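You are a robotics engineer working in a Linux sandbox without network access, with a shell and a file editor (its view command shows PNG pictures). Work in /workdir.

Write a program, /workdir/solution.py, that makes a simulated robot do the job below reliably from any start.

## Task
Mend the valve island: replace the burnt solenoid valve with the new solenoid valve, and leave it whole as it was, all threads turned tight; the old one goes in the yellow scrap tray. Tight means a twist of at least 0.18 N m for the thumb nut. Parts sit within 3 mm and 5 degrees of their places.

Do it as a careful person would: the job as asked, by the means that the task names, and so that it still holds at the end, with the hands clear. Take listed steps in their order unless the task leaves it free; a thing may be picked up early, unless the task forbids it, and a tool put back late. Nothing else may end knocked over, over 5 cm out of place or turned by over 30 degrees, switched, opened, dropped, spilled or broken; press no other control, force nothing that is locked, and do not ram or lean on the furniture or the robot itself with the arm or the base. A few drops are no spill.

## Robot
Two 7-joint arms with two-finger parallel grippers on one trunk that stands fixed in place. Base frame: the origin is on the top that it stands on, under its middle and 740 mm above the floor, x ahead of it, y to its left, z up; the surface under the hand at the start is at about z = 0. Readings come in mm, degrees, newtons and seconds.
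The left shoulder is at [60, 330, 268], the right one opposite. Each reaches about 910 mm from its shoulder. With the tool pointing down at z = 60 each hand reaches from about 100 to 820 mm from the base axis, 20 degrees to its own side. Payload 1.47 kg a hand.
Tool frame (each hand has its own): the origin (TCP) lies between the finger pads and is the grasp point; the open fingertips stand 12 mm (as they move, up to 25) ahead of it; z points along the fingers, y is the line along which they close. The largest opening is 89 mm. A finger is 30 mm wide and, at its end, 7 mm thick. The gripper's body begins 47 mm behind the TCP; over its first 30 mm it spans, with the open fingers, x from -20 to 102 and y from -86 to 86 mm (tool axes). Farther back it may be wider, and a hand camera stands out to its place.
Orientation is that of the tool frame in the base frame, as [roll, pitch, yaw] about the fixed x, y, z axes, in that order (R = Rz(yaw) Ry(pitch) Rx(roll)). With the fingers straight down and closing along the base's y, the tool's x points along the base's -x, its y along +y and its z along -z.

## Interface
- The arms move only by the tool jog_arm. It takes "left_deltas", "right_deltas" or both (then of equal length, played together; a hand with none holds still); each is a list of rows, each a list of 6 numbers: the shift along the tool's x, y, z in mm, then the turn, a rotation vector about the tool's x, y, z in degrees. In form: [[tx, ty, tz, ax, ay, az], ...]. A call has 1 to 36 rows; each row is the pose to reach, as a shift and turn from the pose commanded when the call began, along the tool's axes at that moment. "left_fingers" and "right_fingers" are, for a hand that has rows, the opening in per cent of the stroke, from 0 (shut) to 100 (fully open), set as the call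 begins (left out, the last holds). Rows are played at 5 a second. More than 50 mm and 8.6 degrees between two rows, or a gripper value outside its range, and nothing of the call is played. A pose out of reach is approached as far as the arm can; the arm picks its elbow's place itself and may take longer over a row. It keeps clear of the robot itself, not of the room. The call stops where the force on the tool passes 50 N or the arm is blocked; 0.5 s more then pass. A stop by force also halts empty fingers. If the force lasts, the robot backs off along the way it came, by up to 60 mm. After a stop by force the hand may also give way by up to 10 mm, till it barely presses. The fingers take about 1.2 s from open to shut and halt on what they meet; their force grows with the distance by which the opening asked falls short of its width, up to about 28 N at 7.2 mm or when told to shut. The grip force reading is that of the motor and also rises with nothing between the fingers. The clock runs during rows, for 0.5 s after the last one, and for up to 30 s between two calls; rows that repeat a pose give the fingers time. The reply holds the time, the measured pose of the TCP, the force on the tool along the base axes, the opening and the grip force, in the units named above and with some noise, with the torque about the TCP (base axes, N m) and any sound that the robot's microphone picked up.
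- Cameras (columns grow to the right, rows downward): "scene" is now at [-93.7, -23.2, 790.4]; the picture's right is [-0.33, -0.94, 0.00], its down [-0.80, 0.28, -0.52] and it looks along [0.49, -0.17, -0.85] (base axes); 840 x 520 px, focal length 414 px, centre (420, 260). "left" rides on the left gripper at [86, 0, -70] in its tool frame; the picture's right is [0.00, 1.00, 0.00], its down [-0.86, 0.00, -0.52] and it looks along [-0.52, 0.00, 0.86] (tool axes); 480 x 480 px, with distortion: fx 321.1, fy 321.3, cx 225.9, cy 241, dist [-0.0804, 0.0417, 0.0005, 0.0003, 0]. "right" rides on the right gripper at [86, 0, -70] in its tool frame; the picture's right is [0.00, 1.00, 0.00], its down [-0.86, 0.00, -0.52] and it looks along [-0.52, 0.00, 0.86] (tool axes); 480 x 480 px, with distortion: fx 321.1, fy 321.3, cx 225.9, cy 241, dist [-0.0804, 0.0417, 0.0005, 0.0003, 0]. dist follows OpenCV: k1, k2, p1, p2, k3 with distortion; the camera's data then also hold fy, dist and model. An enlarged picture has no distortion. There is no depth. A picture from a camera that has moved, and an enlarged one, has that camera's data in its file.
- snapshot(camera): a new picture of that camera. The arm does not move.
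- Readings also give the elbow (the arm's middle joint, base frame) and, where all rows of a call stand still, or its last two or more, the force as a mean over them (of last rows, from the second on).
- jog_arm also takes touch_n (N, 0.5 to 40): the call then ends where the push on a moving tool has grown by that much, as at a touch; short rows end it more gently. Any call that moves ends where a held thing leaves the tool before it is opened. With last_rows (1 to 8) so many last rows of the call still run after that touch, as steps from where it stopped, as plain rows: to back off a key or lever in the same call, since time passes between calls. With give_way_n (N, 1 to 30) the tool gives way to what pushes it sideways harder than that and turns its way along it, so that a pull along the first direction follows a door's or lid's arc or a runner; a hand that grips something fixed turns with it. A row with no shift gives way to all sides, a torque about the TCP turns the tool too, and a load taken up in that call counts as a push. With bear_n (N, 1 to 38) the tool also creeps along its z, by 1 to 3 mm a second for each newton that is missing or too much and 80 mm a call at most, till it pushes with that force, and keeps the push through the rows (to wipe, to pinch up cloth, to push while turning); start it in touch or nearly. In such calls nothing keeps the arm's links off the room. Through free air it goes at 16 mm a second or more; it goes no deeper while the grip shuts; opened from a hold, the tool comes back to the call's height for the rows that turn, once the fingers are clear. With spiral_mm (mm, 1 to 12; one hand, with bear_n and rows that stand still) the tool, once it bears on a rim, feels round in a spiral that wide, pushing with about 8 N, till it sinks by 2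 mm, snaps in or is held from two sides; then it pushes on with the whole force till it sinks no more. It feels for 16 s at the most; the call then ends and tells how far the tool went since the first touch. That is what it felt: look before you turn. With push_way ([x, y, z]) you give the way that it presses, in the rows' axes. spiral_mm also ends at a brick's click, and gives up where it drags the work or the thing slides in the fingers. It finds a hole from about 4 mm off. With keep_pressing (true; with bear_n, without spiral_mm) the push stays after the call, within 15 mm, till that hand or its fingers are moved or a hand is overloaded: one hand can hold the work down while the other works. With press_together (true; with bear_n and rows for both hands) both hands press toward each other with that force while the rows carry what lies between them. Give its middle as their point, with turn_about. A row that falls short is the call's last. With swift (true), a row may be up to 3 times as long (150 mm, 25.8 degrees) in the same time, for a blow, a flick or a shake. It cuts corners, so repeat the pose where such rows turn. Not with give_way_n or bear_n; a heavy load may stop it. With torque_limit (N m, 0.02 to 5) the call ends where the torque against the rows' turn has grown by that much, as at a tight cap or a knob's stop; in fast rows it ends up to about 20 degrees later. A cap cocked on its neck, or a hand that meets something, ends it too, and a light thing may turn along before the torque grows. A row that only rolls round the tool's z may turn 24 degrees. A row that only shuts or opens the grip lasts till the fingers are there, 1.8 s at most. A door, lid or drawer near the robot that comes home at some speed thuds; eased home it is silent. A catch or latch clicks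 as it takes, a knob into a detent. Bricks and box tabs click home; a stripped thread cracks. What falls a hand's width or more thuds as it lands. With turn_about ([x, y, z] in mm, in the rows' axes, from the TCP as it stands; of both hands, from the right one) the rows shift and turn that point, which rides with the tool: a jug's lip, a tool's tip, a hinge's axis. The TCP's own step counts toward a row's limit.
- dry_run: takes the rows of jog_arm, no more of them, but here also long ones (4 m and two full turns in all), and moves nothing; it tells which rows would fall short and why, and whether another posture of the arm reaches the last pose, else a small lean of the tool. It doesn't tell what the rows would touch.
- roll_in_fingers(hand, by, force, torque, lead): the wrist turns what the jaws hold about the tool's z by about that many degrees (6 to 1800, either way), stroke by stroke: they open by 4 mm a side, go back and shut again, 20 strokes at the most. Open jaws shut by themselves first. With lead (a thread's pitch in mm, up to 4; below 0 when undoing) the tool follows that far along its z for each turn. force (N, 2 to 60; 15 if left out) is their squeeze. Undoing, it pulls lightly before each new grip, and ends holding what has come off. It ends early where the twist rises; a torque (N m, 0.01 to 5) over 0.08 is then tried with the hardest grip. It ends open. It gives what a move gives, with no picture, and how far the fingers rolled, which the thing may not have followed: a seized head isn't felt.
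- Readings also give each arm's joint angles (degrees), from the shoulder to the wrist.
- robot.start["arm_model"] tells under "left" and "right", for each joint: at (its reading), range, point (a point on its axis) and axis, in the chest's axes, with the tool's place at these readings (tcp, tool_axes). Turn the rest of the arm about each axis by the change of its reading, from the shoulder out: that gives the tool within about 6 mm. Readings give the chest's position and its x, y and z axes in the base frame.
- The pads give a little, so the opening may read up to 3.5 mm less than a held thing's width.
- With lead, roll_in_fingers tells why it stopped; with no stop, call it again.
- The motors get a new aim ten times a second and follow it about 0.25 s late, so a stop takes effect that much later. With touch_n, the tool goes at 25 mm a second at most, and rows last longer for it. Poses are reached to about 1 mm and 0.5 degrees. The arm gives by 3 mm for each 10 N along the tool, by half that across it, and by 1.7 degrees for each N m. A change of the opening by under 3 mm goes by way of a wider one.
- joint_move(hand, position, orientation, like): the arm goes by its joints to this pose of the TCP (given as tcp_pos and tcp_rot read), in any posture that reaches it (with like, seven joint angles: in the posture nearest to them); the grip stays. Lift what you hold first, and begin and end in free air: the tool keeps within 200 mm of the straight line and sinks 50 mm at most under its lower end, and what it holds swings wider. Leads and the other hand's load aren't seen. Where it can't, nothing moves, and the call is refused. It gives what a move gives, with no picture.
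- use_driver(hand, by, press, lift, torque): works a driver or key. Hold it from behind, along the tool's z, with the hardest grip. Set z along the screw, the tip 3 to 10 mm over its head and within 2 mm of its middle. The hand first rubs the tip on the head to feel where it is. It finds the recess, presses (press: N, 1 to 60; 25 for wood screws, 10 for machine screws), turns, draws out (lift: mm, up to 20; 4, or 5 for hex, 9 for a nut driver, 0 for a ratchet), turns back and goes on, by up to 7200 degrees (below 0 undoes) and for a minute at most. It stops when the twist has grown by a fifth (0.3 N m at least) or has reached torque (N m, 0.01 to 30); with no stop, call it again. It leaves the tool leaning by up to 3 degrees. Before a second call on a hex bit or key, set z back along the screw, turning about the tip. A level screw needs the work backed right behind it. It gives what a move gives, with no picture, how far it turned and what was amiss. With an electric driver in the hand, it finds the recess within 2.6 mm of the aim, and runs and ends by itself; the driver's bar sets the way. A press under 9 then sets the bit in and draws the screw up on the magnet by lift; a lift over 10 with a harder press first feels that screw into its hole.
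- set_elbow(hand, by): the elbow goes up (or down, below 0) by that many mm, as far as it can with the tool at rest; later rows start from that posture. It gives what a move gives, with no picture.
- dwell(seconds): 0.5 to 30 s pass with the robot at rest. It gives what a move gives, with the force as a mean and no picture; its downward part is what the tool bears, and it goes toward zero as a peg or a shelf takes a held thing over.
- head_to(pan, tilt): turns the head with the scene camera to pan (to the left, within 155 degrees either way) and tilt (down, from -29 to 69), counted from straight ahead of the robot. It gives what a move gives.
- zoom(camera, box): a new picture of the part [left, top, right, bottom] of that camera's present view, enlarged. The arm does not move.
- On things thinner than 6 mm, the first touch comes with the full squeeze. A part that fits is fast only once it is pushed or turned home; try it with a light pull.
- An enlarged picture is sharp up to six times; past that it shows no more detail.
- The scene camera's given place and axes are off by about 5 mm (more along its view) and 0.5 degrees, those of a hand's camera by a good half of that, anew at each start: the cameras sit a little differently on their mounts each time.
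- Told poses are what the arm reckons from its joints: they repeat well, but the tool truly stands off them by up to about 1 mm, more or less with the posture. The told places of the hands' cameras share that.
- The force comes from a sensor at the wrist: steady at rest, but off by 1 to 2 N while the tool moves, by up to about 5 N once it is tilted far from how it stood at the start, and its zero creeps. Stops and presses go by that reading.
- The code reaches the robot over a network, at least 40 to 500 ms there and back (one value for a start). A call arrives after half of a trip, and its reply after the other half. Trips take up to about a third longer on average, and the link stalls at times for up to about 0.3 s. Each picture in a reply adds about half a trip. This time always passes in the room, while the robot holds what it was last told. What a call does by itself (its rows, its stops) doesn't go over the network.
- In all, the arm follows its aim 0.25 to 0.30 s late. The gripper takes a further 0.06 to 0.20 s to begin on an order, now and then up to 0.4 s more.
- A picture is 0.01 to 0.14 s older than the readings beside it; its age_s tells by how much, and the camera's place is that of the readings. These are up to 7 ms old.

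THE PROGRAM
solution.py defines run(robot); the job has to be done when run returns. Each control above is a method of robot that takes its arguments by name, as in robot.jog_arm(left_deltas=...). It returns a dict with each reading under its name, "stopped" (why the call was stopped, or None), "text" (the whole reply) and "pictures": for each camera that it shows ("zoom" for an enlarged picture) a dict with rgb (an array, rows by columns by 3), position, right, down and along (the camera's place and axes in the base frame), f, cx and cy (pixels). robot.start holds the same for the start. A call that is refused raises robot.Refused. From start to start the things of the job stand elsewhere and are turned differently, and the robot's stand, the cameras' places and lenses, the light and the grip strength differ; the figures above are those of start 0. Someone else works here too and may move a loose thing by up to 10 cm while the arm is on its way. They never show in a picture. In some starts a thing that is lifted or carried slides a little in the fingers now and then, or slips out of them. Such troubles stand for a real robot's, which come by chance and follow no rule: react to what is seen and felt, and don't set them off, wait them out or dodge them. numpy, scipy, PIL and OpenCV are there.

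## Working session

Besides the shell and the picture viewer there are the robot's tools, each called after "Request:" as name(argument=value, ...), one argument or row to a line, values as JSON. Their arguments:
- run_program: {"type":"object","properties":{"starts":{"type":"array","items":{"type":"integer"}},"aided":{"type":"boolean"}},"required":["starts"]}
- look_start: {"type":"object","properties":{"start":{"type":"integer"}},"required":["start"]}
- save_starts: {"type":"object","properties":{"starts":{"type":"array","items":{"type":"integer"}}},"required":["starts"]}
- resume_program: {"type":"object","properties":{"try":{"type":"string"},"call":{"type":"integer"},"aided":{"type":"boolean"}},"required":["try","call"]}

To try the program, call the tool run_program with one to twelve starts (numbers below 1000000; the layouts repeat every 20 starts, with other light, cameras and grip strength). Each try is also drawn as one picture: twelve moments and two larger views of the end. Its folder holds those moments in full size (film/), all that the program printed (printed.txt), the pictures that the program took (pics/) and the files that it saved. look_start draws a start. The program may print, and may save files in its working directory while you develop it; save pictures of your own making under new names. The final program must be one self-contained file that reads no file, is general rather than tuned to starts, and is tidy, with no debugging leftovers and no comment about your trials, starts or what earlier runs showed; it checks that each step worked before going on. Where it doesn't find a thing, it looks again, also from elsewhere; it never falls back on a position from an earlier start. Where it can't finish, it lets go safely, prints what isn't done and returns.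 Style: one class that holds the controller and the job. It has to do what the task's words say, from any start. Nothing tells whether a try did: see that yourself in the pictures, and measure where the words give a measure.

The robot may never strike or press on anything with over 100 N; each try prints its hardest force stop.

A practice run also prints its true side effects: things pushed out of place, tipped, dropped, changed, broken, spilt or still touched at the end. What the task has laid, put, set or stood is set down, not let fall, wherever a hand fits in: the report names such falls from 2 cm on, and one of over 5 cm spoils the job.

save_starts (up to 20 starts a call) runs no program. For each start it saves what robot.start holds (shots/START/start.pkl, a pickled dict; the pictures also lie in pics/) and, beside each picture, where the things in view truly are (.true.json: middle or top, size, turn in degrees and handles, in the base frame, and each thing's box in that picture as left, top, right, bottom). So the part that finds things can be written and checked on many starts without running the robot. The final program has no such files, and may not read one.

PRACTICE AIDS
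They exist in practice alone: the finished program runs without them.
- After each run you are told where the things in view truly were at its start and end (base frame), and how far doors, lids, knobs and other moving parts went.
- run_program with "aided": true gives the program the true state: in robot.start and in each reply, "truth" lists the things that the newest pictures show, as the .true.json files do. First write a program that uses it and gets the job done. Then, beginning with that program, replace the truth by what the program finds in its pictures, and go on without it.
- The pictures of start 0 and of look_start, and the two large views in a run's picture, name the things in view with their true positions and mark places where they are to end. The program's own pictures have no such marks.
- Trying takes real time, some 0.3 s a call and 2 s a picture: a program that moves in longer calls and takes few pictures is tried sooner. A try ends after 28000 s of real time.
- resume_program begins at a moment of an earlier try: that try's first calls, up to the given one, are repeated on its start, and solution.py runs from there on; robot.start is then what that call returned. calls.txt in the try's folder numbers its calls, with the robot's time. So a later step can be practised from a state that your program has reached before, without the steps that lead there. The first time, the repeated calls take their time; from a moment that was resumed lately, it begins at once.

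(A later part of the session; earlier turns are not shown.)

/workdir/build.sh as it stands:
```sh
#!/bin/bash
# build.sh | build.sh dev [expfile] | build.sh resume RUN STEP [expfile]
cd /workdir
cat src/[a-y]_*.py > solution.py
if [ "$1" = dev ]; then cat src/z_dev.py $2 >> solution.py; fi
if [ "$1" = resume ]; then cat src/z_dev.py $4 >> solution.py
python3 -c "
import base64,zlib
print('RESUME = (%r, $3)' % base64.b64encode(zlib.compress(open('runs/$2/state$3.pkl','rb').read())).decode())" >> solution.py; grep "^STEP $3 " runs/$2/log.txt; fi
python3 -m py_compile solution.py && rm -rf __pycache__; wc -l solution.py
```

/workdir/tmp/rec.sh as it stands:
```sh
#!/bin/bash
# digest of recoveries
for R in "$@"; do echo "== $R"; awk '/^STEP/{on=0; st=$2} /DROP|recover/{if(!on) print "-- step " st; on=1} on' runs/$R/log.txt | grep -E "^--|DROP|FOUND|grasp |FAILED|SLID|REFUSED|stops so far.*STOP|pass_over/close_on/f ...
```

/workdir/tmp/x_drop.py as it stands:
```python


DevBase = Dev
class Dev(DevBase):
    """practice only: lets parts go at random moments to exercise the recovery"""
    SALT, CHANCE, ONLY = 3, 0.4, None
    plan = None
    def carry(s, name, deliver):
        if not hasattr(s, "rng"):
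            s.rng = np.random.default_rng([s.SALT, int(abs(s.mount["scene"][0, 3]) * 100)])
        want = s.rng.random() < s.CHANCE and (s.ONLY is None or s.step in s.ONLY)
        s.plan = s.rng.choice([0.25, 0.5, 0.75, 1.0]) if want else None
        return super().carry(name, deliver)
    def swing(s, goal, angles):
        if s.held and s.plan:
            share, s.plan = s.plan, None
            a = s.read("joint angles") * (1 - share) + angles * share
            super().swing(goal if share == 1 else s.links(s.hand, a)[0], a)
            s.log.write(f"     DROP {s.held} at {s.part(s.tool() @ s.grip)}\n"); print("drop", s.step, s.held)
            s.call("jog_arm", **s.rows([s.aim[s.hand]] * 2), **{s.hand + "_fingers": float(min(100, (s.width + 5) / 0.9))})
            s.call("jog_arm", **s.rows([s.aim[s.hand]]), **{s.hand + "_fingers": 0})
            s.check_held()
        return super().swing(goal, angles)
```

```bash
cd /workdir; cp -r src tmp/src_044; sed -i 's/SALT, CHANCE, ONLY = 3, 0.4, None/SALT, CHANCE, ONLY = 4, 0.4, None/; s/s.rng.choice(\[0.25, 0.5, 0.75, 1.0\])/min(1.0, s.rng.uniform(0.1, 1.1))/' tmp/x_drop.py && ./build.sh dev tmp/x_drop.py
```

```text
1656 solution.py
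```

Request:
run_program(
  starts=[500,501,502,503,504,506,507,508,509,512],
  aided=true,
)

```text
start 500: the program ran to its end; ended at 1638 s after 654 calls; force stops 0; side effects: none; picture: runs/045_start500/film.png
truly, at the start (base frame, mm): clamp bar middle [310.0, -143.0, 69.0], turned -45.0 degrees; solenoid valve middle [273.0, -89.0, 50.0], turned -45.0 degrees; solenoid valve middle [296.0, -112.0, 50.0], turned -45.0 degrees; solenoid valve middle [318.0, -134.0, 50.0], turned -45.0 degrees; new solenoid valve middle [271.0, 51.0, 25.0], turned -10.0 degrees; solenoid valve middle [363.0, -180.0, 50.0], turned -45.0 degrees; thumb nut middle [231.0, -64.0, 72.0], turned -45.0 degrees; thumb nut middle [389.0, -222.0, 72.0], turned -45.0 degrees; contact bridge middle [330.0, -122.0, 78.0], turned -45.0 degrees; burnt solenoid valve middle [341.0, -157.0, 50.0], turned -45.0 degrees; yellow scrap tray top [537.0, -340.0, 4.0], turned -45.0 degrees; leaflet middle [485.0, 79.0, 133.0], turned -44.0 degrees; scrap tray middle [537.0, -340.0, 15.0], turned -45.0 degrees; valve holder middle [134.0, 64.0, 8.0], turned -45.0 degrees
truly, at the end (base frame, mm): clamp bar middle [310.0, -142.0, 69.0], turned -45.0 degrees; solenoid valve middle [273.0, -89.0, 50.0], turned -45.0 degrees; solenoid valve middle [296.0, -112.0, 50.0], turned -45.0 degrees; solenoid valve middle [318.0, -134.0, 50.0], turned -45.0 degrees; new solenoid valve middle [341.0, -157.0, 50.0], turned -45.0 degrees; solenoid valve middle [363.0, -180.0, 50.0], turned -45.0 degrees; thumb nut middle [231.0, -64.0, 72.0], turned 82.0 degrees; thumb nut middle [389.0, -222.0, 72.0], turned 50.0 degrees; contact bridge middle [330.0, -123.0, 78.0], turned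 -45.0 degrees; burnt solenoid valve middle [538.0, -339.0, 29.0], turned 135.0 degrees; yellow scrap tray top [537.0, -340.0, 4.0], turned -45.0 degrees; leaflet middle [485.0, 79.0, 133.0], turned -44.0 degrees; valve holder middle [134.0, 64.0, 8.0], turned -45.0 degrees; scrap tray middle [537.0, -340.0, 15.0], turned -45.0 degrees
drop 1 bridge
The bridge slipped out of the fingers.
drop 2 nut at A
The nut at A slipped out of the fingers.
drop 3 nut at E
The nut at E slipped out of the fingers.
drop 6 burnt valve
The burnt valve slipped out of the fingers.
drop 7 new valve
The new valve slipped out of the fingers.
drop 9 nut at A
The nut at A slipped out of the fingers.
drop 10 nut at E
The nut at E slipped out of the fingers.
drop 11 bridge
The bridge slipped out of the fingers.

start 501: the program ran to its end; ended at 60 s after 45 calls; force stops 0; side effects: none; picture: runs/045_start501/film.png
truly, at the start (base frame, mm): clamp bar middle [345.0, -178.0, 69.0], turned -45.0 degrees; solenoid valve middle [308.0, -125.0, 50.0], turned -45.0 degrees; solenoid valve middle [331.0, -147.0, 50.0], turned -45.0 degrees; solenoid valve middle [354.0, -170.0, 50.0], turned -45.0 degrees; new solenoid valve middle [267.0, 17.0, 25.0], turned -132.0 degrees; solenoid valve middle [399.0, -215.0, 50.0], turned -45.0 degrees; thumb nut middle [266.0, -99.0, 72.0], turned -45.0 degrees; thumb nut middle [424.0, -257.0, 72.0], turned -45.0 degrees; contact bridge middle [366.0, -158.0, 78.0], turned -45.0 degrees; burnt solenoid valve middle [376.0, -192.0, 50.0], turned -45.0 degrees; yellow scrap tray top [573.0, -375.0, 4.0], turned -45.0 degrees; leaflet middle [488.0, 59.0, 133.0], turned -40.0 degrees; scrap tray middle [573.0, -375.0, 15.0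], turned -45.0 degrees; valve holder middle [170.0, 28.0, 8.0], turned -45.0 degrees
truly, at the end (base frame, mm): clamp bar middle [345.0, -178.0, 69.0], turned -45.0 degrees; solenoid valve middle [308.0, -125.0, 50.0], turned -45.0 degrees; solenoid valve middle [331.0, -147.0, 50.0], turned -45.0 degrees; solenoid valve middle [354.0, -170.0, 50.0], turned -45.0 degrees; new solenoid valve middle [267.0, 17.0, 25.0], turned -132.0 degrees; solenoid valve middle [399.0, -215.0, 50.0], turned -45.0 degrees; thumb nut middle [266.0, -99.0, 72.0], turned -45.0 degrees; thumb nut middle [424.0, -257.0, 72.0], turned -45.0 degrees; contact bridge middle [364.0, -163.0, 84.0], turned -45.0 degrees; burnt solenoid valve middle [376.0, -192.0, 50.0], turned -45.0 degrees; leaflet middle [488.0, 59.0, 133.0], turned -40.0 degrees; valve holder middle [170.0, 28.0, 8.0], turned -45.0 degrees; scrap tray middle [573.0, -375.0, 15.0], turned -45.0 degrees
drop 1 bridge
The bridge slipped out of the fingers.
Stopped: list index out of range. Not done: take the contact bridge off; take the nut at A off; take the nut at E off; take the clamp bar off; find the burnt valve; put the burnt valve in the tray; plug the new valve in; lay the clamp bar on; tighten the nut at A; tighten the nut at E; plug the contact bridge on.

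start 502: the program ran to its end; ended at 653 s after 231 calls; force stops 0; side effects: none; picture: runs/045_start502/film.png
truly, at the start (base frame, mm): clamp bar middle [274.0, -108.0, 69.0], turned -45.0 degrees; solenoid valve middle [238.0, -54.0, 50.0], turned -45.0 degrees; solenoid valve middle [260.0, -76.0, 50.0], turned -45.0 degrees; solenoid valve middle [283.0, -99.0, 50.0], turned -45.0 degrees; new solenoid valve middle [259.0, 80.0, 25.0], turned -108.0 degrees; solenoid valve middle [328.0, -144.0, 50.0], turned -45.0 degrees; thumb nut middle [195.0, -28.0, 72.0], turned -45.0 degrees; thumb nut middle [354.0, -187.0, 72.0], turned -45.0 degrees; contact bridge middle [295.0, -87.0, 78.0], turned -45.0 degrees; burnt solenoid valve middle [305.0, -122.0, 50.0], turned -45.0 degrees; yellow scrap tray top [502.0, -304.0, 4.0], turned -45.0 degrees; leaflet middle [490.0, 61.0, 133.0], turned -43.0 degrees; scrap tray middle [502.0, -304.0, 15.0], turned -45.0 degrees
truly, at the end (base frame, mm): clamp bar middle [274.0, -107.0, 69.0], turned -45.0 degrees; solenoid valve middle [238.0, -54.0, 50.0], turned -45.0 degrees; solenoid valve middle [260.0, -76.0, 50.0], turned -45.0 degrees; solenoid valve middle [283.0, -99.0, 50.0], turned -45.0 degrees; new solenoid valve middle [259.0, 80.0, 25.0], turned -108.0 degrees; solenoid valve middle [328.0, -144.0, 50.0], turned -45.0 degrees; thumb nut middle [633.0, -356.0, 8.0], turned -22.0 degrees; thumb nut middle [414.0, -285.0, 8.0], turned 51.0 degrees; contact bridge middle [283.0, -240.0, 14.0], turned -45.0 degrees; burnt solenoid valve middle [305.0, -122.0, 50.0], turned -45.0 degrees; yellow scrap tray top [504.0, -306.0, 4.0], turned -44.0 degrees; scrap tray middle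 [504.0, -306.0, 15.0], turned -44.0 degrees; leaflet middle [490.0, 61.0, 133.0], turned -43.0 degrees
drop 1 bridge
The bridge slipped out of the fingers.
drop 2 nut at A
The nut at A slipped out of the fingers.
The nut at A slipped out of the fingers.
The nut at A has slid far in the fingers.
drop 3 nut at E
The nut at E slipped out of the fingers.
Stopped: no hand can get at the nut at E. Not done: take the nut at E off; take the clamp bar off; find the burnt valve; put the burnt valve in the tray; plug the new valve in; lay the clamp bar on; tighten the nut at A; tighten the nut at E; plug the contact bridge on.

start 503: the program ran to its end; ended at 1286 s after 496 calls; force stops 0; side effects: none; picture: runs/045_start503/film.png
truly, at the start (base frame, mm): clamp bar middle [345.0, -108.0, 69.0], turned -45.0 degrees; solenoid valve middle [308.0, -54.0, 50.0], turned -45.0 degrees; solenoid valve middle [331.0, -76.0, 50.0], turned -45.0 degrees; solenoid valve middle [354.0, -99.0, 50.0], turned -45.0 degrees; new solenoid valve middle [266.0, -138.0, 25.0], turned -43.0 degrees; solenoid valve middle [399.0, -144.0, 50.0], turned -45.0 degrees; thumb nut middle [266.0, -28.0, 72.0], turned -45.0 degrees; thumb nut middle [424.0, -187.0, 72.0], turned -45.0 degrees; contact bridge middle [366.0, -87.0, 78.0], turned -45.0 degrees; burnt solenoid valve middle [376.0, -122.0, 50.0], turned -45.0 degrees; yellow scrap tray top [573.0, -304.0, 4.0], turned -45.0 degrees; leaflet middle [593.0, 10.0, 133.0], turned -43.0 degrees; scrap tray middle [573.0, -304.0, 15.0], turned -45.0 degrees; valve holder middle [170.0, 99.0, 8.0], turned -45.0 degrees
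truly, at the end (base frame, mm): clamp bar middle [345.0, -107.0, 69.0], turned -45.0 degrees; solenoid valve middle [308.0, -54.0, 50.0], turned -45.0 degrees; solenoid valve middle [331.0, -76.0, 50.0], turned -45.0 degrees; solenoid valve middle [354.0, -99.0, 50.0], turned -45.0 degrees; new solenoid valve middle [376.0, -122.0, 50.0], turned -45.0 degrees; solenoid valve middle [399.0, -144.0, 50.0], turned -45.0 degrees; thumb nut middle [266.0, -28.0, 72.0], turned -59.0 degrees; thumb nut middle [424.0, -187.0, 72.0], turned -34.0 degrees; contact bridge middle [366.0, -87.0, 78.0], turned -45.0 degrees; burnt solenoid valve middle [573.0, -303.0, 29.0], turned 135.0 degrees; yellow scrap tray top [573.0, -304.0, 4.0], turned -45.0 degrees; leaflet middle [593.0, 10.0, 133.0], turned -43.0 degrees; valve holder middle [170.0, 99.0, 8.0], turned -45.0 degrees; scrap tray middle [573.0, -304.0, 15.0], turned -45.0 degrees
drop 2 nut at A
The nut at A slipped out of the fingers.
drop 4 bar
The bar slipped out of the fingers.
drop 7 new valve
The new valve slipped out of the fingers.
drop 8 bar
The bar slipped out of the fingers.
drop 10 nut at E
The nut at E slipped out of the fingers.

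start 504: the program ran to its end; ended at 60 s after 45 calls; force stops 0; side effects: none; picture: runs/045_start504/film.png
truly, at the start (base frame, mm): clamp bar middle [345.0, -178.0, 69.0], turned -45.0 degrees; solenoid valve middle [308.0, -125.0, 50.0], turned -45.0 degrees; solenoid valve middle [331.0, -147.0, 50.0], turned -45.0 degrees; solenoid valve middle [354.0, -170.0, 50.0], turned -45.0 degrees; new solenoid valve middle [221.0, 115.0, 25.0], turned -151.0 degrees; solenoid valve middle [399.0, -215.0, 50.0], turned -45.0 degrees; thumb nut middle [266.0, -99.0, 72.0], turned -45.0 degrees; thumb nut middle [424.0, -257.0, 72.0], turned -45.0 degrees; contact bridge middle [366.0, -158.0, 78.0], turned -45.0 degrees; burnt solenoid valve middle [376.0, -192.0, 50.0], turned -45.0 degrees; yellow scrap tray top [573.0, -375.0, 4.0], turned -45.0 degrees; leaflet middle [498.0, 44.0, 133.0], turned -46.0 degrees; valve holder middle [170.0, 28.0, 8.0], turned -45.0 degrees; scrap tray middle [573.0, -375.0, 15.0], turned -45.0 degrees
truly, at the end (base frame, mm): clamp bar middle [345.0, -178.0, 69.0], turned -45.0 degrees; solenoid valve middle [308.0, -125.0, 50.0], turned -45.0 degrees; solenoid valve middle [331.0, -147.0, 50.0], turned -45.0 degrees; solenoid valve middle [354.0, -170.0, 50.0], turned -45.0 degrees; new solenoid valve middle [221.0, 115.0, 25.0], turned -151.0 degrees; solenoid valve middle [399.0, -215.0, 50.0], turned -45.0 degrees; thumb nut middle [266.0, -99.0, 72.0], turned -45.0 degrees; thumb nut middle [424.0, -257.0, 72.0], turned -45.0 degrees; contact bridge middle [356.0, -169.0, 84.0], turned -45.0 degrees; burnt solenoid valve middle [376.0, -192.0, 50.0], turned -45.0 degrees; leaflet middle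 [498.0, 44.0, 133.0], turned -46.0 degrees; valve holder middle [170.0, 28.0, 8.0], turned -45.0 degrees; scrap tray middle [573.0, -375.0, 15.0], turned -45.0 degrees
drop 1 bridge
The bridge slipped out of the fingers.
Stopped: list index out of range. Not done: take the contact bridge off; take the nut at A off; take the nut at E off; take the clamp bar off; find the burnt valve; put the burnt valve in the tray; plug the new valve in; lay the clamp bar on; tighten the nut at A; tighten the nut at E; plug the contact bridge on.

start 506: the program ran to its end; ended at 282 s after 125 calls; force stops 0; side effects: none; picture: runs/045_start506/film.png
truly, at the start (base frame, mm): clamp bar middle [345.0, -108.0, 69.0], turned -45.0 degrees; solenoid valve middle [308.0, -54.0, 50.0], turned -45.0 degrees; solenoid valve middle [331.0, -76.0, 50.0], turned -45.0 degrees; solenoid valve middle [354.0, -99.0, 50.0], turned -45.0 degrees; new solenoid valve middle [267.0, -149.0, 25.0], turned 14.0 degrees; solenoid valve middle [399.0, -144.0, 50.0], turned -45.0 degrees; thumb nut middle [266.0, -28.0, 72.0], turned -45.0 degrees; thumb nut middle [424.0, -187.0, 72.0], turned -45.0 degrees; contact bridge middle [366.0, -87.0, 78.0], turned -45.0 degrees; burnt solenoid valve middle [376.0, -122.0, 50.0], turned -45.0 degrees; yellow scrap tray top [573.0, -304.0, 4.0], turned -45.0 degrees; leaflet middle [533.0, 40.0, 133.0], turned -46.0 degrees; scrap tray middle [573.0, -304.0, 15.0], turned -45.0 degrees; valve holder middle [170.0, 99.0, 8.0], turned -45.0 degrees
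truly, at the end (base frame, mm): clamp bar middle [345.0, -107.0, 69.0], turned -45.0 degrees; solenoid valve middle [308.0, -54.0, 50.0], turned -45.0 degrees; solenoid valve middle [331.0, -76.0, 50.0], turned -45.0 degrees; solenoid valve middle [354.0, -99.0, 50.0], turned -45.0 degrees; new solenoid valve middle [267.0, -149.0, 25.0], turned 14.0 degrees; solenoid valve middle [399.0, -144.0, 50.0], turned -45.0 degrees; thumb nut middle [222.0, -21.0, 8.0], turned -32.0 degrees; thumb nut middle [435.0, -332.0, 8.0], turned 174.0 degrees; contact bridge middle [368.0, -306.0, 10.0], turned -57.0 degrees; burnt solenoid valve middle [376.0, -122.0, 50.0], turned -45.0 degrees; yellow scrap tray top [573.0, -304.0, 4.0], turned -45.0 degrees; scrap tray middle [573.0, -304.0, 15.0], turned -45.0 degrees; leaflet middle [533.0, 40.0, 133.0], turned -46.0 degrees; valve holder middle [170.0, 99.0, 8.0], turned -45.0 degrees
drop 2 nut at A
The nut at A slipped out of the fingers.
drop 3 nut at E
The nut at E slipped out of the fingers.
Stopped: list index out of range. Not done: take the nut at E off; take the clamp bar off; find the burnt valve; put the burnt valve in the tray; plug the new valve in; lay the clamp bar on; tighten the nut at A; tighten the nut at E; plug the contact bridge on.

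start 507: the program ran to its end; ended at 952 s after 383 calls; force stops 0; side effects: none; picture: runs/045_start507/film.png
truly, at the start (base frame, mm): clamp bar middle [368.0, -220.0, 69.0], turned -90.0 degrees; solenoid valve middle [380.0, -156.0, 50.0], turned -90.0 degrees; solenoid valve middle [380.0, -188.0, 50.0], turned -90.0 degrees; solenoid valve middle [380.0, -220.0, 50.0], turned -90.0 degrees; new solenoid valve middle [277.0, -83.0, 25.0], turned -32.0 degrees; solenoid valve middle [380.0, -284.0, 50.0], turned -90.0 degrees; thumb nut middle [368.0, -108.0, 72.0], turned -90.0 degrees; thumb nut middle [368.0, -332.0, 72.0], turned -90.0 degrees; contact bridge middle [397.0, -220.0, 78.0], turned -90.0 degrees; burnt solenoid valve middle [380.0, -252.0, 50.0], turned -90.0 degrees; yellow scrap tray top [390.0, -520.0, 4.0], turned -90.0 degrees; leaflet middle [629.0, -117.0, 133.0], turned -98.0 degrees; scrap tray middle [390.0, -520.0, 15.0], turned -90.0 degrees; valve holder middle [390.0, 50.0, 8.0], turned -90.0 degrees
truly, at the end (base frame, mm): clamp bar middle [369.0, -219.0, 69.0], turned -90.0 degrees; solenoid valve middle [380.0, -156.0, 50.0], turned -90.0 degrees; solenoid valve middle [380.0, -188.0, 50.0], turned -90.0 degrees; solenoid valve middle [380.0, -220.0, 50.0], turned -90.0 degrees; new solenoid valve middle [380.0, -252.0, 50.0], turned -90.0 degrees; solenoid valve middle [380.0, -284.0, 50.0], turned -90.0 degrees; thumb nut middle [368.0, -108.0, 72.0], turned 10.0 degrees; thumb nut middle [368.0, -332.0, 72.0], turned -100.0 degrees; contact bridge middle [397.0, -220.0, 78.0], turned -90.0 degrees; burnt solenoid valve middle [391.0, -521.0, 29.0], turned -90.0 degrees; yellow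 scrap tray top [390.0, -520.0, 4.0], turned -90.0 degrees; leaflet middle [629.0, -117.0, 133.0], turned -98.0 degrees; valve holder middle [390.0, 50.0, 8.0], turned -90.0 degrees; scrap tray middle [390.0, -520.0, 15.0], turned -90.0 degrees
drop 4 bar
The bar slipped out of the fingers.
drop 8 bar
The bar slipped out of the fingers.
drop 11 bridge
The bridge slipped out of the fingers.

start 508: the program ran to its end; ended at 304 s after 121 calls; force stops 0; side effects: none; picture: runs/045_start508/film.png
truly, at the start (base frame, mm): clamp bar middle [274.0, -107.0, 69.0], turned -45.0 degrees; solenoid valve middle [238.0, -54.0, 50.0], turned -45.0 degrees; solenoid valve middle [260.0, -76.0, 50.0], turned -45.0 degrees; solenoid valve middle [283.0, -99.0, 50.0], turned -45.0 degrees; new solenoid valve middle [222.0, 107.0, 25.0], turned 153.0 degrees; solenoid valve middle [328.0, -144.0, 50.0], turned -45.0 degrees; thumb nut middle [195.0, -28.0, 72.0], turned -45.0 degrees; thumb nut middle [354.0, -187.0, 72.0], turned -45.0 degrees; contact bridge middle [295.0, -87.0, 78.0], turned -45.0 degrees; burnt solenoid valve middle [305.0, -122.0, 50.0], turned -45.0 degrees; yellow scrap tray top [502.0, -304.0, 4.0], turned -45.0 degrees; scrap tray middle [502.0, -304.0, 15.0], turned -45.0 degrees; leaflet middle [523.0, 9.0, 133.0], turned -49.0 degrees; valve holder middle [99.0, 99.0, 8.0], turned -45.0 degrees
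truly, at the end (base frame, mm): clamp bar middle [274.0, -107.0, 69.0], turned -45.0 degrees; solenoid valve middle [238.0, -54.0, 50.0], turned -45.0 degrees; solenoid valve middle [260.0, -76.0, 50.0], turned -45.0 degrees; solenoid valve middle [283.0, -99.0, 50.0], turned -45.0 degrees; new solenoid valve middle [222.0, 107.0, 25.0], turned 153.0 degrees; solenoid valve middle [328.0, -144.0, 50.0], turned -45.0 degrees; thumb nut middle [141.0, 27.0, 8.0], turned -110.0 degrees; thumb nut middle [541.0, -172.0, 14.0], turned -10.0 degrees; contact bridge middle [294.0, -270.0, 14.0], turned -45.0 degrees; burnt solenoid valve middle [305.0, -122.0, 50.0], turned -45.0 degrees; yellow scrap tray top [504.0, -305.0, 4.0], turned -47.0 degrees; scrap tray middle [504.0, -305.0, 15.0], turned -47.0 degrees; leaflet middle [523.0, 9.0, 133.0], turned -49.0 degrees
drop 1 bridge
The bridge slipped out of the fingers.
drop 3 nut at E
The nut at E slipped out of the fingers.
Stopped: list index out of range. Not done: take the nut at E off; take the clamp bar off; find the burnt valve; put the burnt valve in the tray; plug the new valve in; lay the clamp bar on; tighten the nut at A; tighten the nut at E; plug the contact bridge on.

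start 509: the program ran to its end; ended at 1715 s after 719 calls; force stops 0; side effects: none; picture: runs/045_start509/film.png
truly, at the start (base frame, mm): clamp bar middle [274.0, -108.0, 69.0], turned -45.0 degrees; solenoid valve middle [238.0, -54.0, 50.0], turned -45.0 degrees; solenoid valve middle [260.0, -76.0, 50.0], turned -45.0 degrees; solenoid valve middle [283.0, -99.0, 50.0], turned -45.0 degrees; new solenoid valve middle [35.0, 177.0, 25.0], turned 70.0 degrees; solenoid valve middle [328.0, -144.0, 50.0], turned -45.0 degrees; thumb nut middle [195.0, -28.0, 72.0], turned -45.0 degrees; thumb nut middle [354.0, -187.0, 72.0], turned -45.0 degrees; contact bridge middle [295.0, -87.0, 78.0], turned -45.0 degrees; burnt solenoid valve middle [305.0, -122.0, 50.0], turned -45.0 degrees; yellow scrap tray top [502.0, -304.0, 4.0], turned -45.0 degrees; leaflet middle [468.0, 69.0, 133.0], turned -41.0 degrees; scrap tray middle [502.0, -304.0, 15.0], turned -45.0 degrees
truly, at the end (base frame, mm): clamp bar middle [274.0, -108.0, 69.0], turned -45.0 degrees; solenoid valve middle [238.0, -54.0, 50.0], turned -45.0 degrees; solenoid valve middle [260.0, -76.0, 50.0], turned -45.0 degrees; solenoid valve middle [283.0, -99.0, 50.0], turned -45.0 degrees; new solenoid valve middle [35.0, 177.0, 25.0], turned 70.0 degrees; solenoid valve middle [328.0, -144.0, 50.0], turned -45.0 degrees; thumb nut middle [176.0, 84.0, 12.0], turned -180.0 degrees; thumb nut middle [354.0, -187.0, 72.0], turned -45.0 degrees; contact bridge middle [281.0, -242.0, 14.0], turned -45.0 degrees; burnt solenoid valve middle [305.0, -122.0, 50.0], turned -45.0 degrees; yellow scrap tray top [502.0, -304.0, 4.0], turned -45.0 degrees; valve holder middle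 [99.0, 99.0, 8.0], turned -45.0 degrees; leaflet middle [468.0, 69.0, 133.0], turned -41.0 degrees
drop 2 nut at A
The nut at A slipped out of the fingers.
Stopped: the nut at A cannot be carried. Not done: take the nut at A off; take the nut at E off; take the clamp bar off; find the burnt valve; put the burnt valve in the tray; plug the new valve in; lay the clamp bar on; tighten the nut at A; tighten the nut at E; plug the contact bridge on.

start 512: the program ran to its end; ended at 1195 s after 432 calls; force stops 0; side effects: none; picture: runs/045_start512/film.png
truly, at the start (base frame, mm): clamp bar middle [317.0, 150.0, 69.0], turned -135.0 degrees; solenoid valve middle [370.0, 187.0, 50.0], turned -135.0 degrees; solenoid valve middle [348.0, 164.0, 50.0], turned -135.0 degrees; solenoid valve middle [325.0, 142.0, 50.0], turned -135.0 degrees; new solenoid valve middle [420.0, 329.0, 25.0], turned -49.0 degrees; solenoid valve middle [280.0, 96.0, 50.0], turned -135.0 degrees; thumb nut middle [396.0, 229.0, 72.0], turned -135.0 degrees; thumb nut middle [238.0, 71.0, 72.0], turned -135.0 degrees; contact bridge middle [337.0, 130.0, 78.0], turned -135.0 degrees; burnt solenoid valve middle [303.0, 119.0, 50.0], turned -135.0 degrees; yellow scrap tray top [120.0, -78.0, 4.0], turned -135.0 degrees; leaflet middle [564.0, 69.0, 133.0], turned -123.0 degrees; valve holder middle [523.0, 325.0, 8.0], turned -135.0 degrees
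truly, at the end (base frame, mm): clamp bar middle [318.0, 150.0, 69.0], turned -135.0 degrees; solenoid valve middle [370.0, 187.0, 50.0], turned -135.0 degrees; solenoid valve middle [348.0, 164.0, 50.0], turned -135.0 degrees; solenoid valve middle [325.0, 141.0, 50.0], turned -135.0 degrees; new solenoid valve middle [303.0, 119.0, 50.0], turned -135.0 degrees; solenoid valve middle [280.0, 96.0, 50.0], turned -135.0 degrees; thumb nut middle [396.0, 229.0, 72.0], turned -116.0 degrees; thumb nut middle [238.0, 71.0, 72.0], turned 19.0 degrees; contact bridge middle [337.0, 130.0, 79.0], turned -135.0 degrees; burnt solenoid valve middle [120.0, -78.0, 29.0], turned 45.0 degrees; yellow scrap tray top [120.0, -78.0, 4.0], turned -135.0 degrees; leaflet middle [564.0, 69.0, 133.0], turned -123.0 degrees; valve holder middle [523.0, 325.0, 8.0], turned -135.0 degrees; scrap tray middle [120.0, -78.0, 15.0], turned -135.0 degrees
drop 4 bar
The bar slipped out of the fingers.
drop 10 nut at E
The nut at E slipped out of the fingers.
drop 11 bridge
The bridge slipped out of the fingers.
```

```bash
cd /workdir; grep -h FAILED runs/045*/log.txt | cut -c1-250; W=170 tmp/rec.sh 045_start502; W=170 tmp/rec.sh 045_start509 | head -40
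```

```text
FAILED IndexError('list index out of range') go:1607 <lambda>:1477 carry:1646 carry:1302 recover:1290 search:1597 search:862 recognise:794 shortlist:782 fit_flat:1575
FAILED RuntimeError('no hand can get at the nut at E') go:1607 <lambda>:1479 carry:1646 carry:1308 pick:1145 nudge:1112
FAILED IndexError('list index out of range') go:1607 <lambda>:1477 carry:1646 carry:1302 recover:1290 search:1597 search:862 recognise:794 shortlist:782 fit_flat:1575
FAILED IndexError('list index out of range') go:1607 <lambda>:1479 carry:1646 carry:1302 recover:1290 search:1597 search:862 recognise:794 shortlist:782 fit_flat:1575
FAILED IndexError('list index out of range') go:1607 <lambda>:1479 carry:1646 carry:1302 recover:1290 search:1597 search:862 recognise:794 shortlist:782 fit_flat:1575
FAILED RuntimeError('the nut at A cannot be carried') go:1607 <lambda>:1478 carry:1646 carry:1315
== 045_start502
-- step 1
 DROP bridge at [99.3 -90.3 76.8] z[-0. 0. 1.]
 ident3 bridge 0.97 err[-0.2 0.6 0.1] truetilt0
 FOUND bridge [100.1 -87. -0. ] z[0. 0. 1.]
-- step 2
 DROP nut at A at [-119. 7. 97.4] z[-0.01 -0.01 1. ]
 ident3 nut at A 0.67 err[-0.2 0.2 0.6] truetilt90
 FOUND nut at A [-213.7 20.3 12.6] z[0.73 0.69 0. ]
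 grasp nut at A right hold[-0. -14.9 0.5] z[0. 1. -0.] w25 gap22 fit False
 ident3 nut at A 0.68 err[-0. 0.1 0.6] truetilt90
 FOUND nut at A [-213.6 20.2 12.6] z[0.72 0.69 0. ]
 grasp nut at A right hold[9. -15. 7.5] z[0. 1. 0.] w15 gap22 fit False
 ident3 nut at A 0.61 err[-0.7 0.4 0.6] truetilt90
 FOUND nut at A [-196.8 126.2 12.6] z[0.74 -0.67 0. ]
 ident3 new valve 0.93 err[-0.1 0.1 -0.4] truetilt0
 FOUND new valve [-143.2 121.5 0. ] z[0. 0. 1.]
 grasp nut at A right hold[0. -14.9 0.5] z[-0. 1. -0.] w25 gap21 fit False
 ident3 nut at A 0.68 err[-0.3 -0.1 0.6] truetilt90
 FOUND nut at A [-249.4 130.2 12.6] z[-0.03 -1. 0. ]
 grasp nut at A right hold[-0. -18.2 26.9] z[0. 0.87 -0.5 ] w25 gap22 fit False
 ident3 nut at A 0.96 err[-0. 0.2 -0.5] truetilt0
 FOUND nut at A [429.6 78.4 0. ] z[0. 0. 1.]
-- step 3
 DROP nut at E at [133.2 5. 94.2] z[-0.03 -0.01 1. ]
 ident3 nut at A 0.53 err[-0.5 0.5 -5.6] truetilt180
 FOUND nut at E [223.7 -26.3 -5. ] z[0.06 0.03 1. ]
 grasp nut at E NONE
FAILED RuntimeError('no hand can get at the nut at E') go:1607 <lambda>:1479 carry:1646 carry:1308 pick:1145 nudge:1112
== 045_start509
-- step 2
 DROP nut at A at [-104. -84.6 46.2] z[0.01 0. 1. ]
 ident3 nut at A 0.76 err[-0.1 0.4 0.6] truetilt90
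 FOUND nut at A [-111.6 -76.9 12.6] z[0.73 -0.69 0. ]
 grasp nut at A right hold[-9. -15. 7.5] z[0. 1. -0.] w15 gap22 fit False
 ident3 nut at A 0.78 err[-0.7 0.5 0.6] truetilt90
 FOUND nut at A [-201. 60.5 12.6] z[-0.7 0.72 0. ]
 grasp nut at A right hold[-0. -18.2 26.9] z[0. 0.87 -0.5 ] w25 gap22 fit False
 ident3 nut at A 0.74 err[-0.5 0.4 0.6] truetilt90
 FOUND nut at A [-200.8 60.4 12.6] z[-0.69 0.73 0. ]
 grasp nut at A right hold[-9. -15. 7.5] z[0. 1. -0.] w15 gap22 fit False
 ident3 nut at A 0.78 err[-0.6 0.5 0.6] truetilt90
 FOUND nut at A [-200.8 60.5 12.6] z[-0.69 0.72 0. ]
 grasp nut at A right hold[-0. -14.9 0.5] z[0. 1. -0.] w25 gap22 fit False
 ident3 nut at A 0.78 err[0.2 -0.1 0.6] truetilt90
 FOUND nut at A [-198.7 60. 12.6] z[-0.69 0.73 0. ]
 grasp nut at A right hold[-0. -18.2 26.9] z[0. 0.87 -0.5 ] w25 gap22 fit False
 ident3 nut at A 0.78 err[0.2 -0.1 0.6] truetilt90
 FOUND nut at A [-198.7 59.9 12.6] z[-0.69 0.73 0. ]
 grasp nut at A right hold[-9. -15. 7.5] z[0. 1. -0.] w15 gap22 fit False
 ident3 nut at A 0.81 err[-0.1 -0.7 0.6] truetilt90
 FOUND nut at A [-200.3 60.9 12.6] z[-0.71 0.71 0. ]
 grasp nut at A right hold[-0. -18.2 26.9] z[0. 0.87 -0.5 ] w25 gap22 fit False
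 ident3 nut at A 0.76 err[-0.5 -0.3 0.6] truetilt90
 FOUND nut at A [-200.7 61.2 12.6] z[-0.7 0.71 0. ]
 grasp nut at A right hold[-9. -15. 7.5] z[0. 1. -0.] w15 gap22 fit False
 ident3 nut at A 0.73 err[0.1 0.2 0.6] truetilt90
 FOUND nut at A [-200.9 60.9 12.6] z[-0.68 0.73 0. ]
 grasp nut at A right hold[-0. -18.2 26.9] z[0. 0.87 -0.5 ] w25 gap22 fit False
 ident3 nut at A 0.81 err[0.1 0.2 0.6] truetilt90
 FOUND nut at A [-200.8 61. 12.6] z[-0.7 0.71 0. ]
 grasp nut at A right hold[-9. -15. 7.5] z[0. 1. -0.] w15 gap22 fit False
 ident3 nut at A 0.82 err[-0.9 -0. 0.6] truetilt90
 FOUND nut at A [-201.1 60.2 12.6] z[-0.71 0.71 0. ]
 grasp nut at A right hold[-0. -18.2 26.9] z[0. 0.87 -0.5 ] w25 gap22 fit False
 ident3 nut at A 0.73 err[-0.8 0.3 0.6] truetilt90
 FOUND nut at A [-201. 60.5 12.6] z[-0.7 0.71 0. ]
 grasp nut at A right hold[-9. -15. 7.5] z[0. 1. -0.] w15 gap22 fit False
 ident3 nut at A 0.78 err[-0.7 0.2 0.6] truetilt90
```

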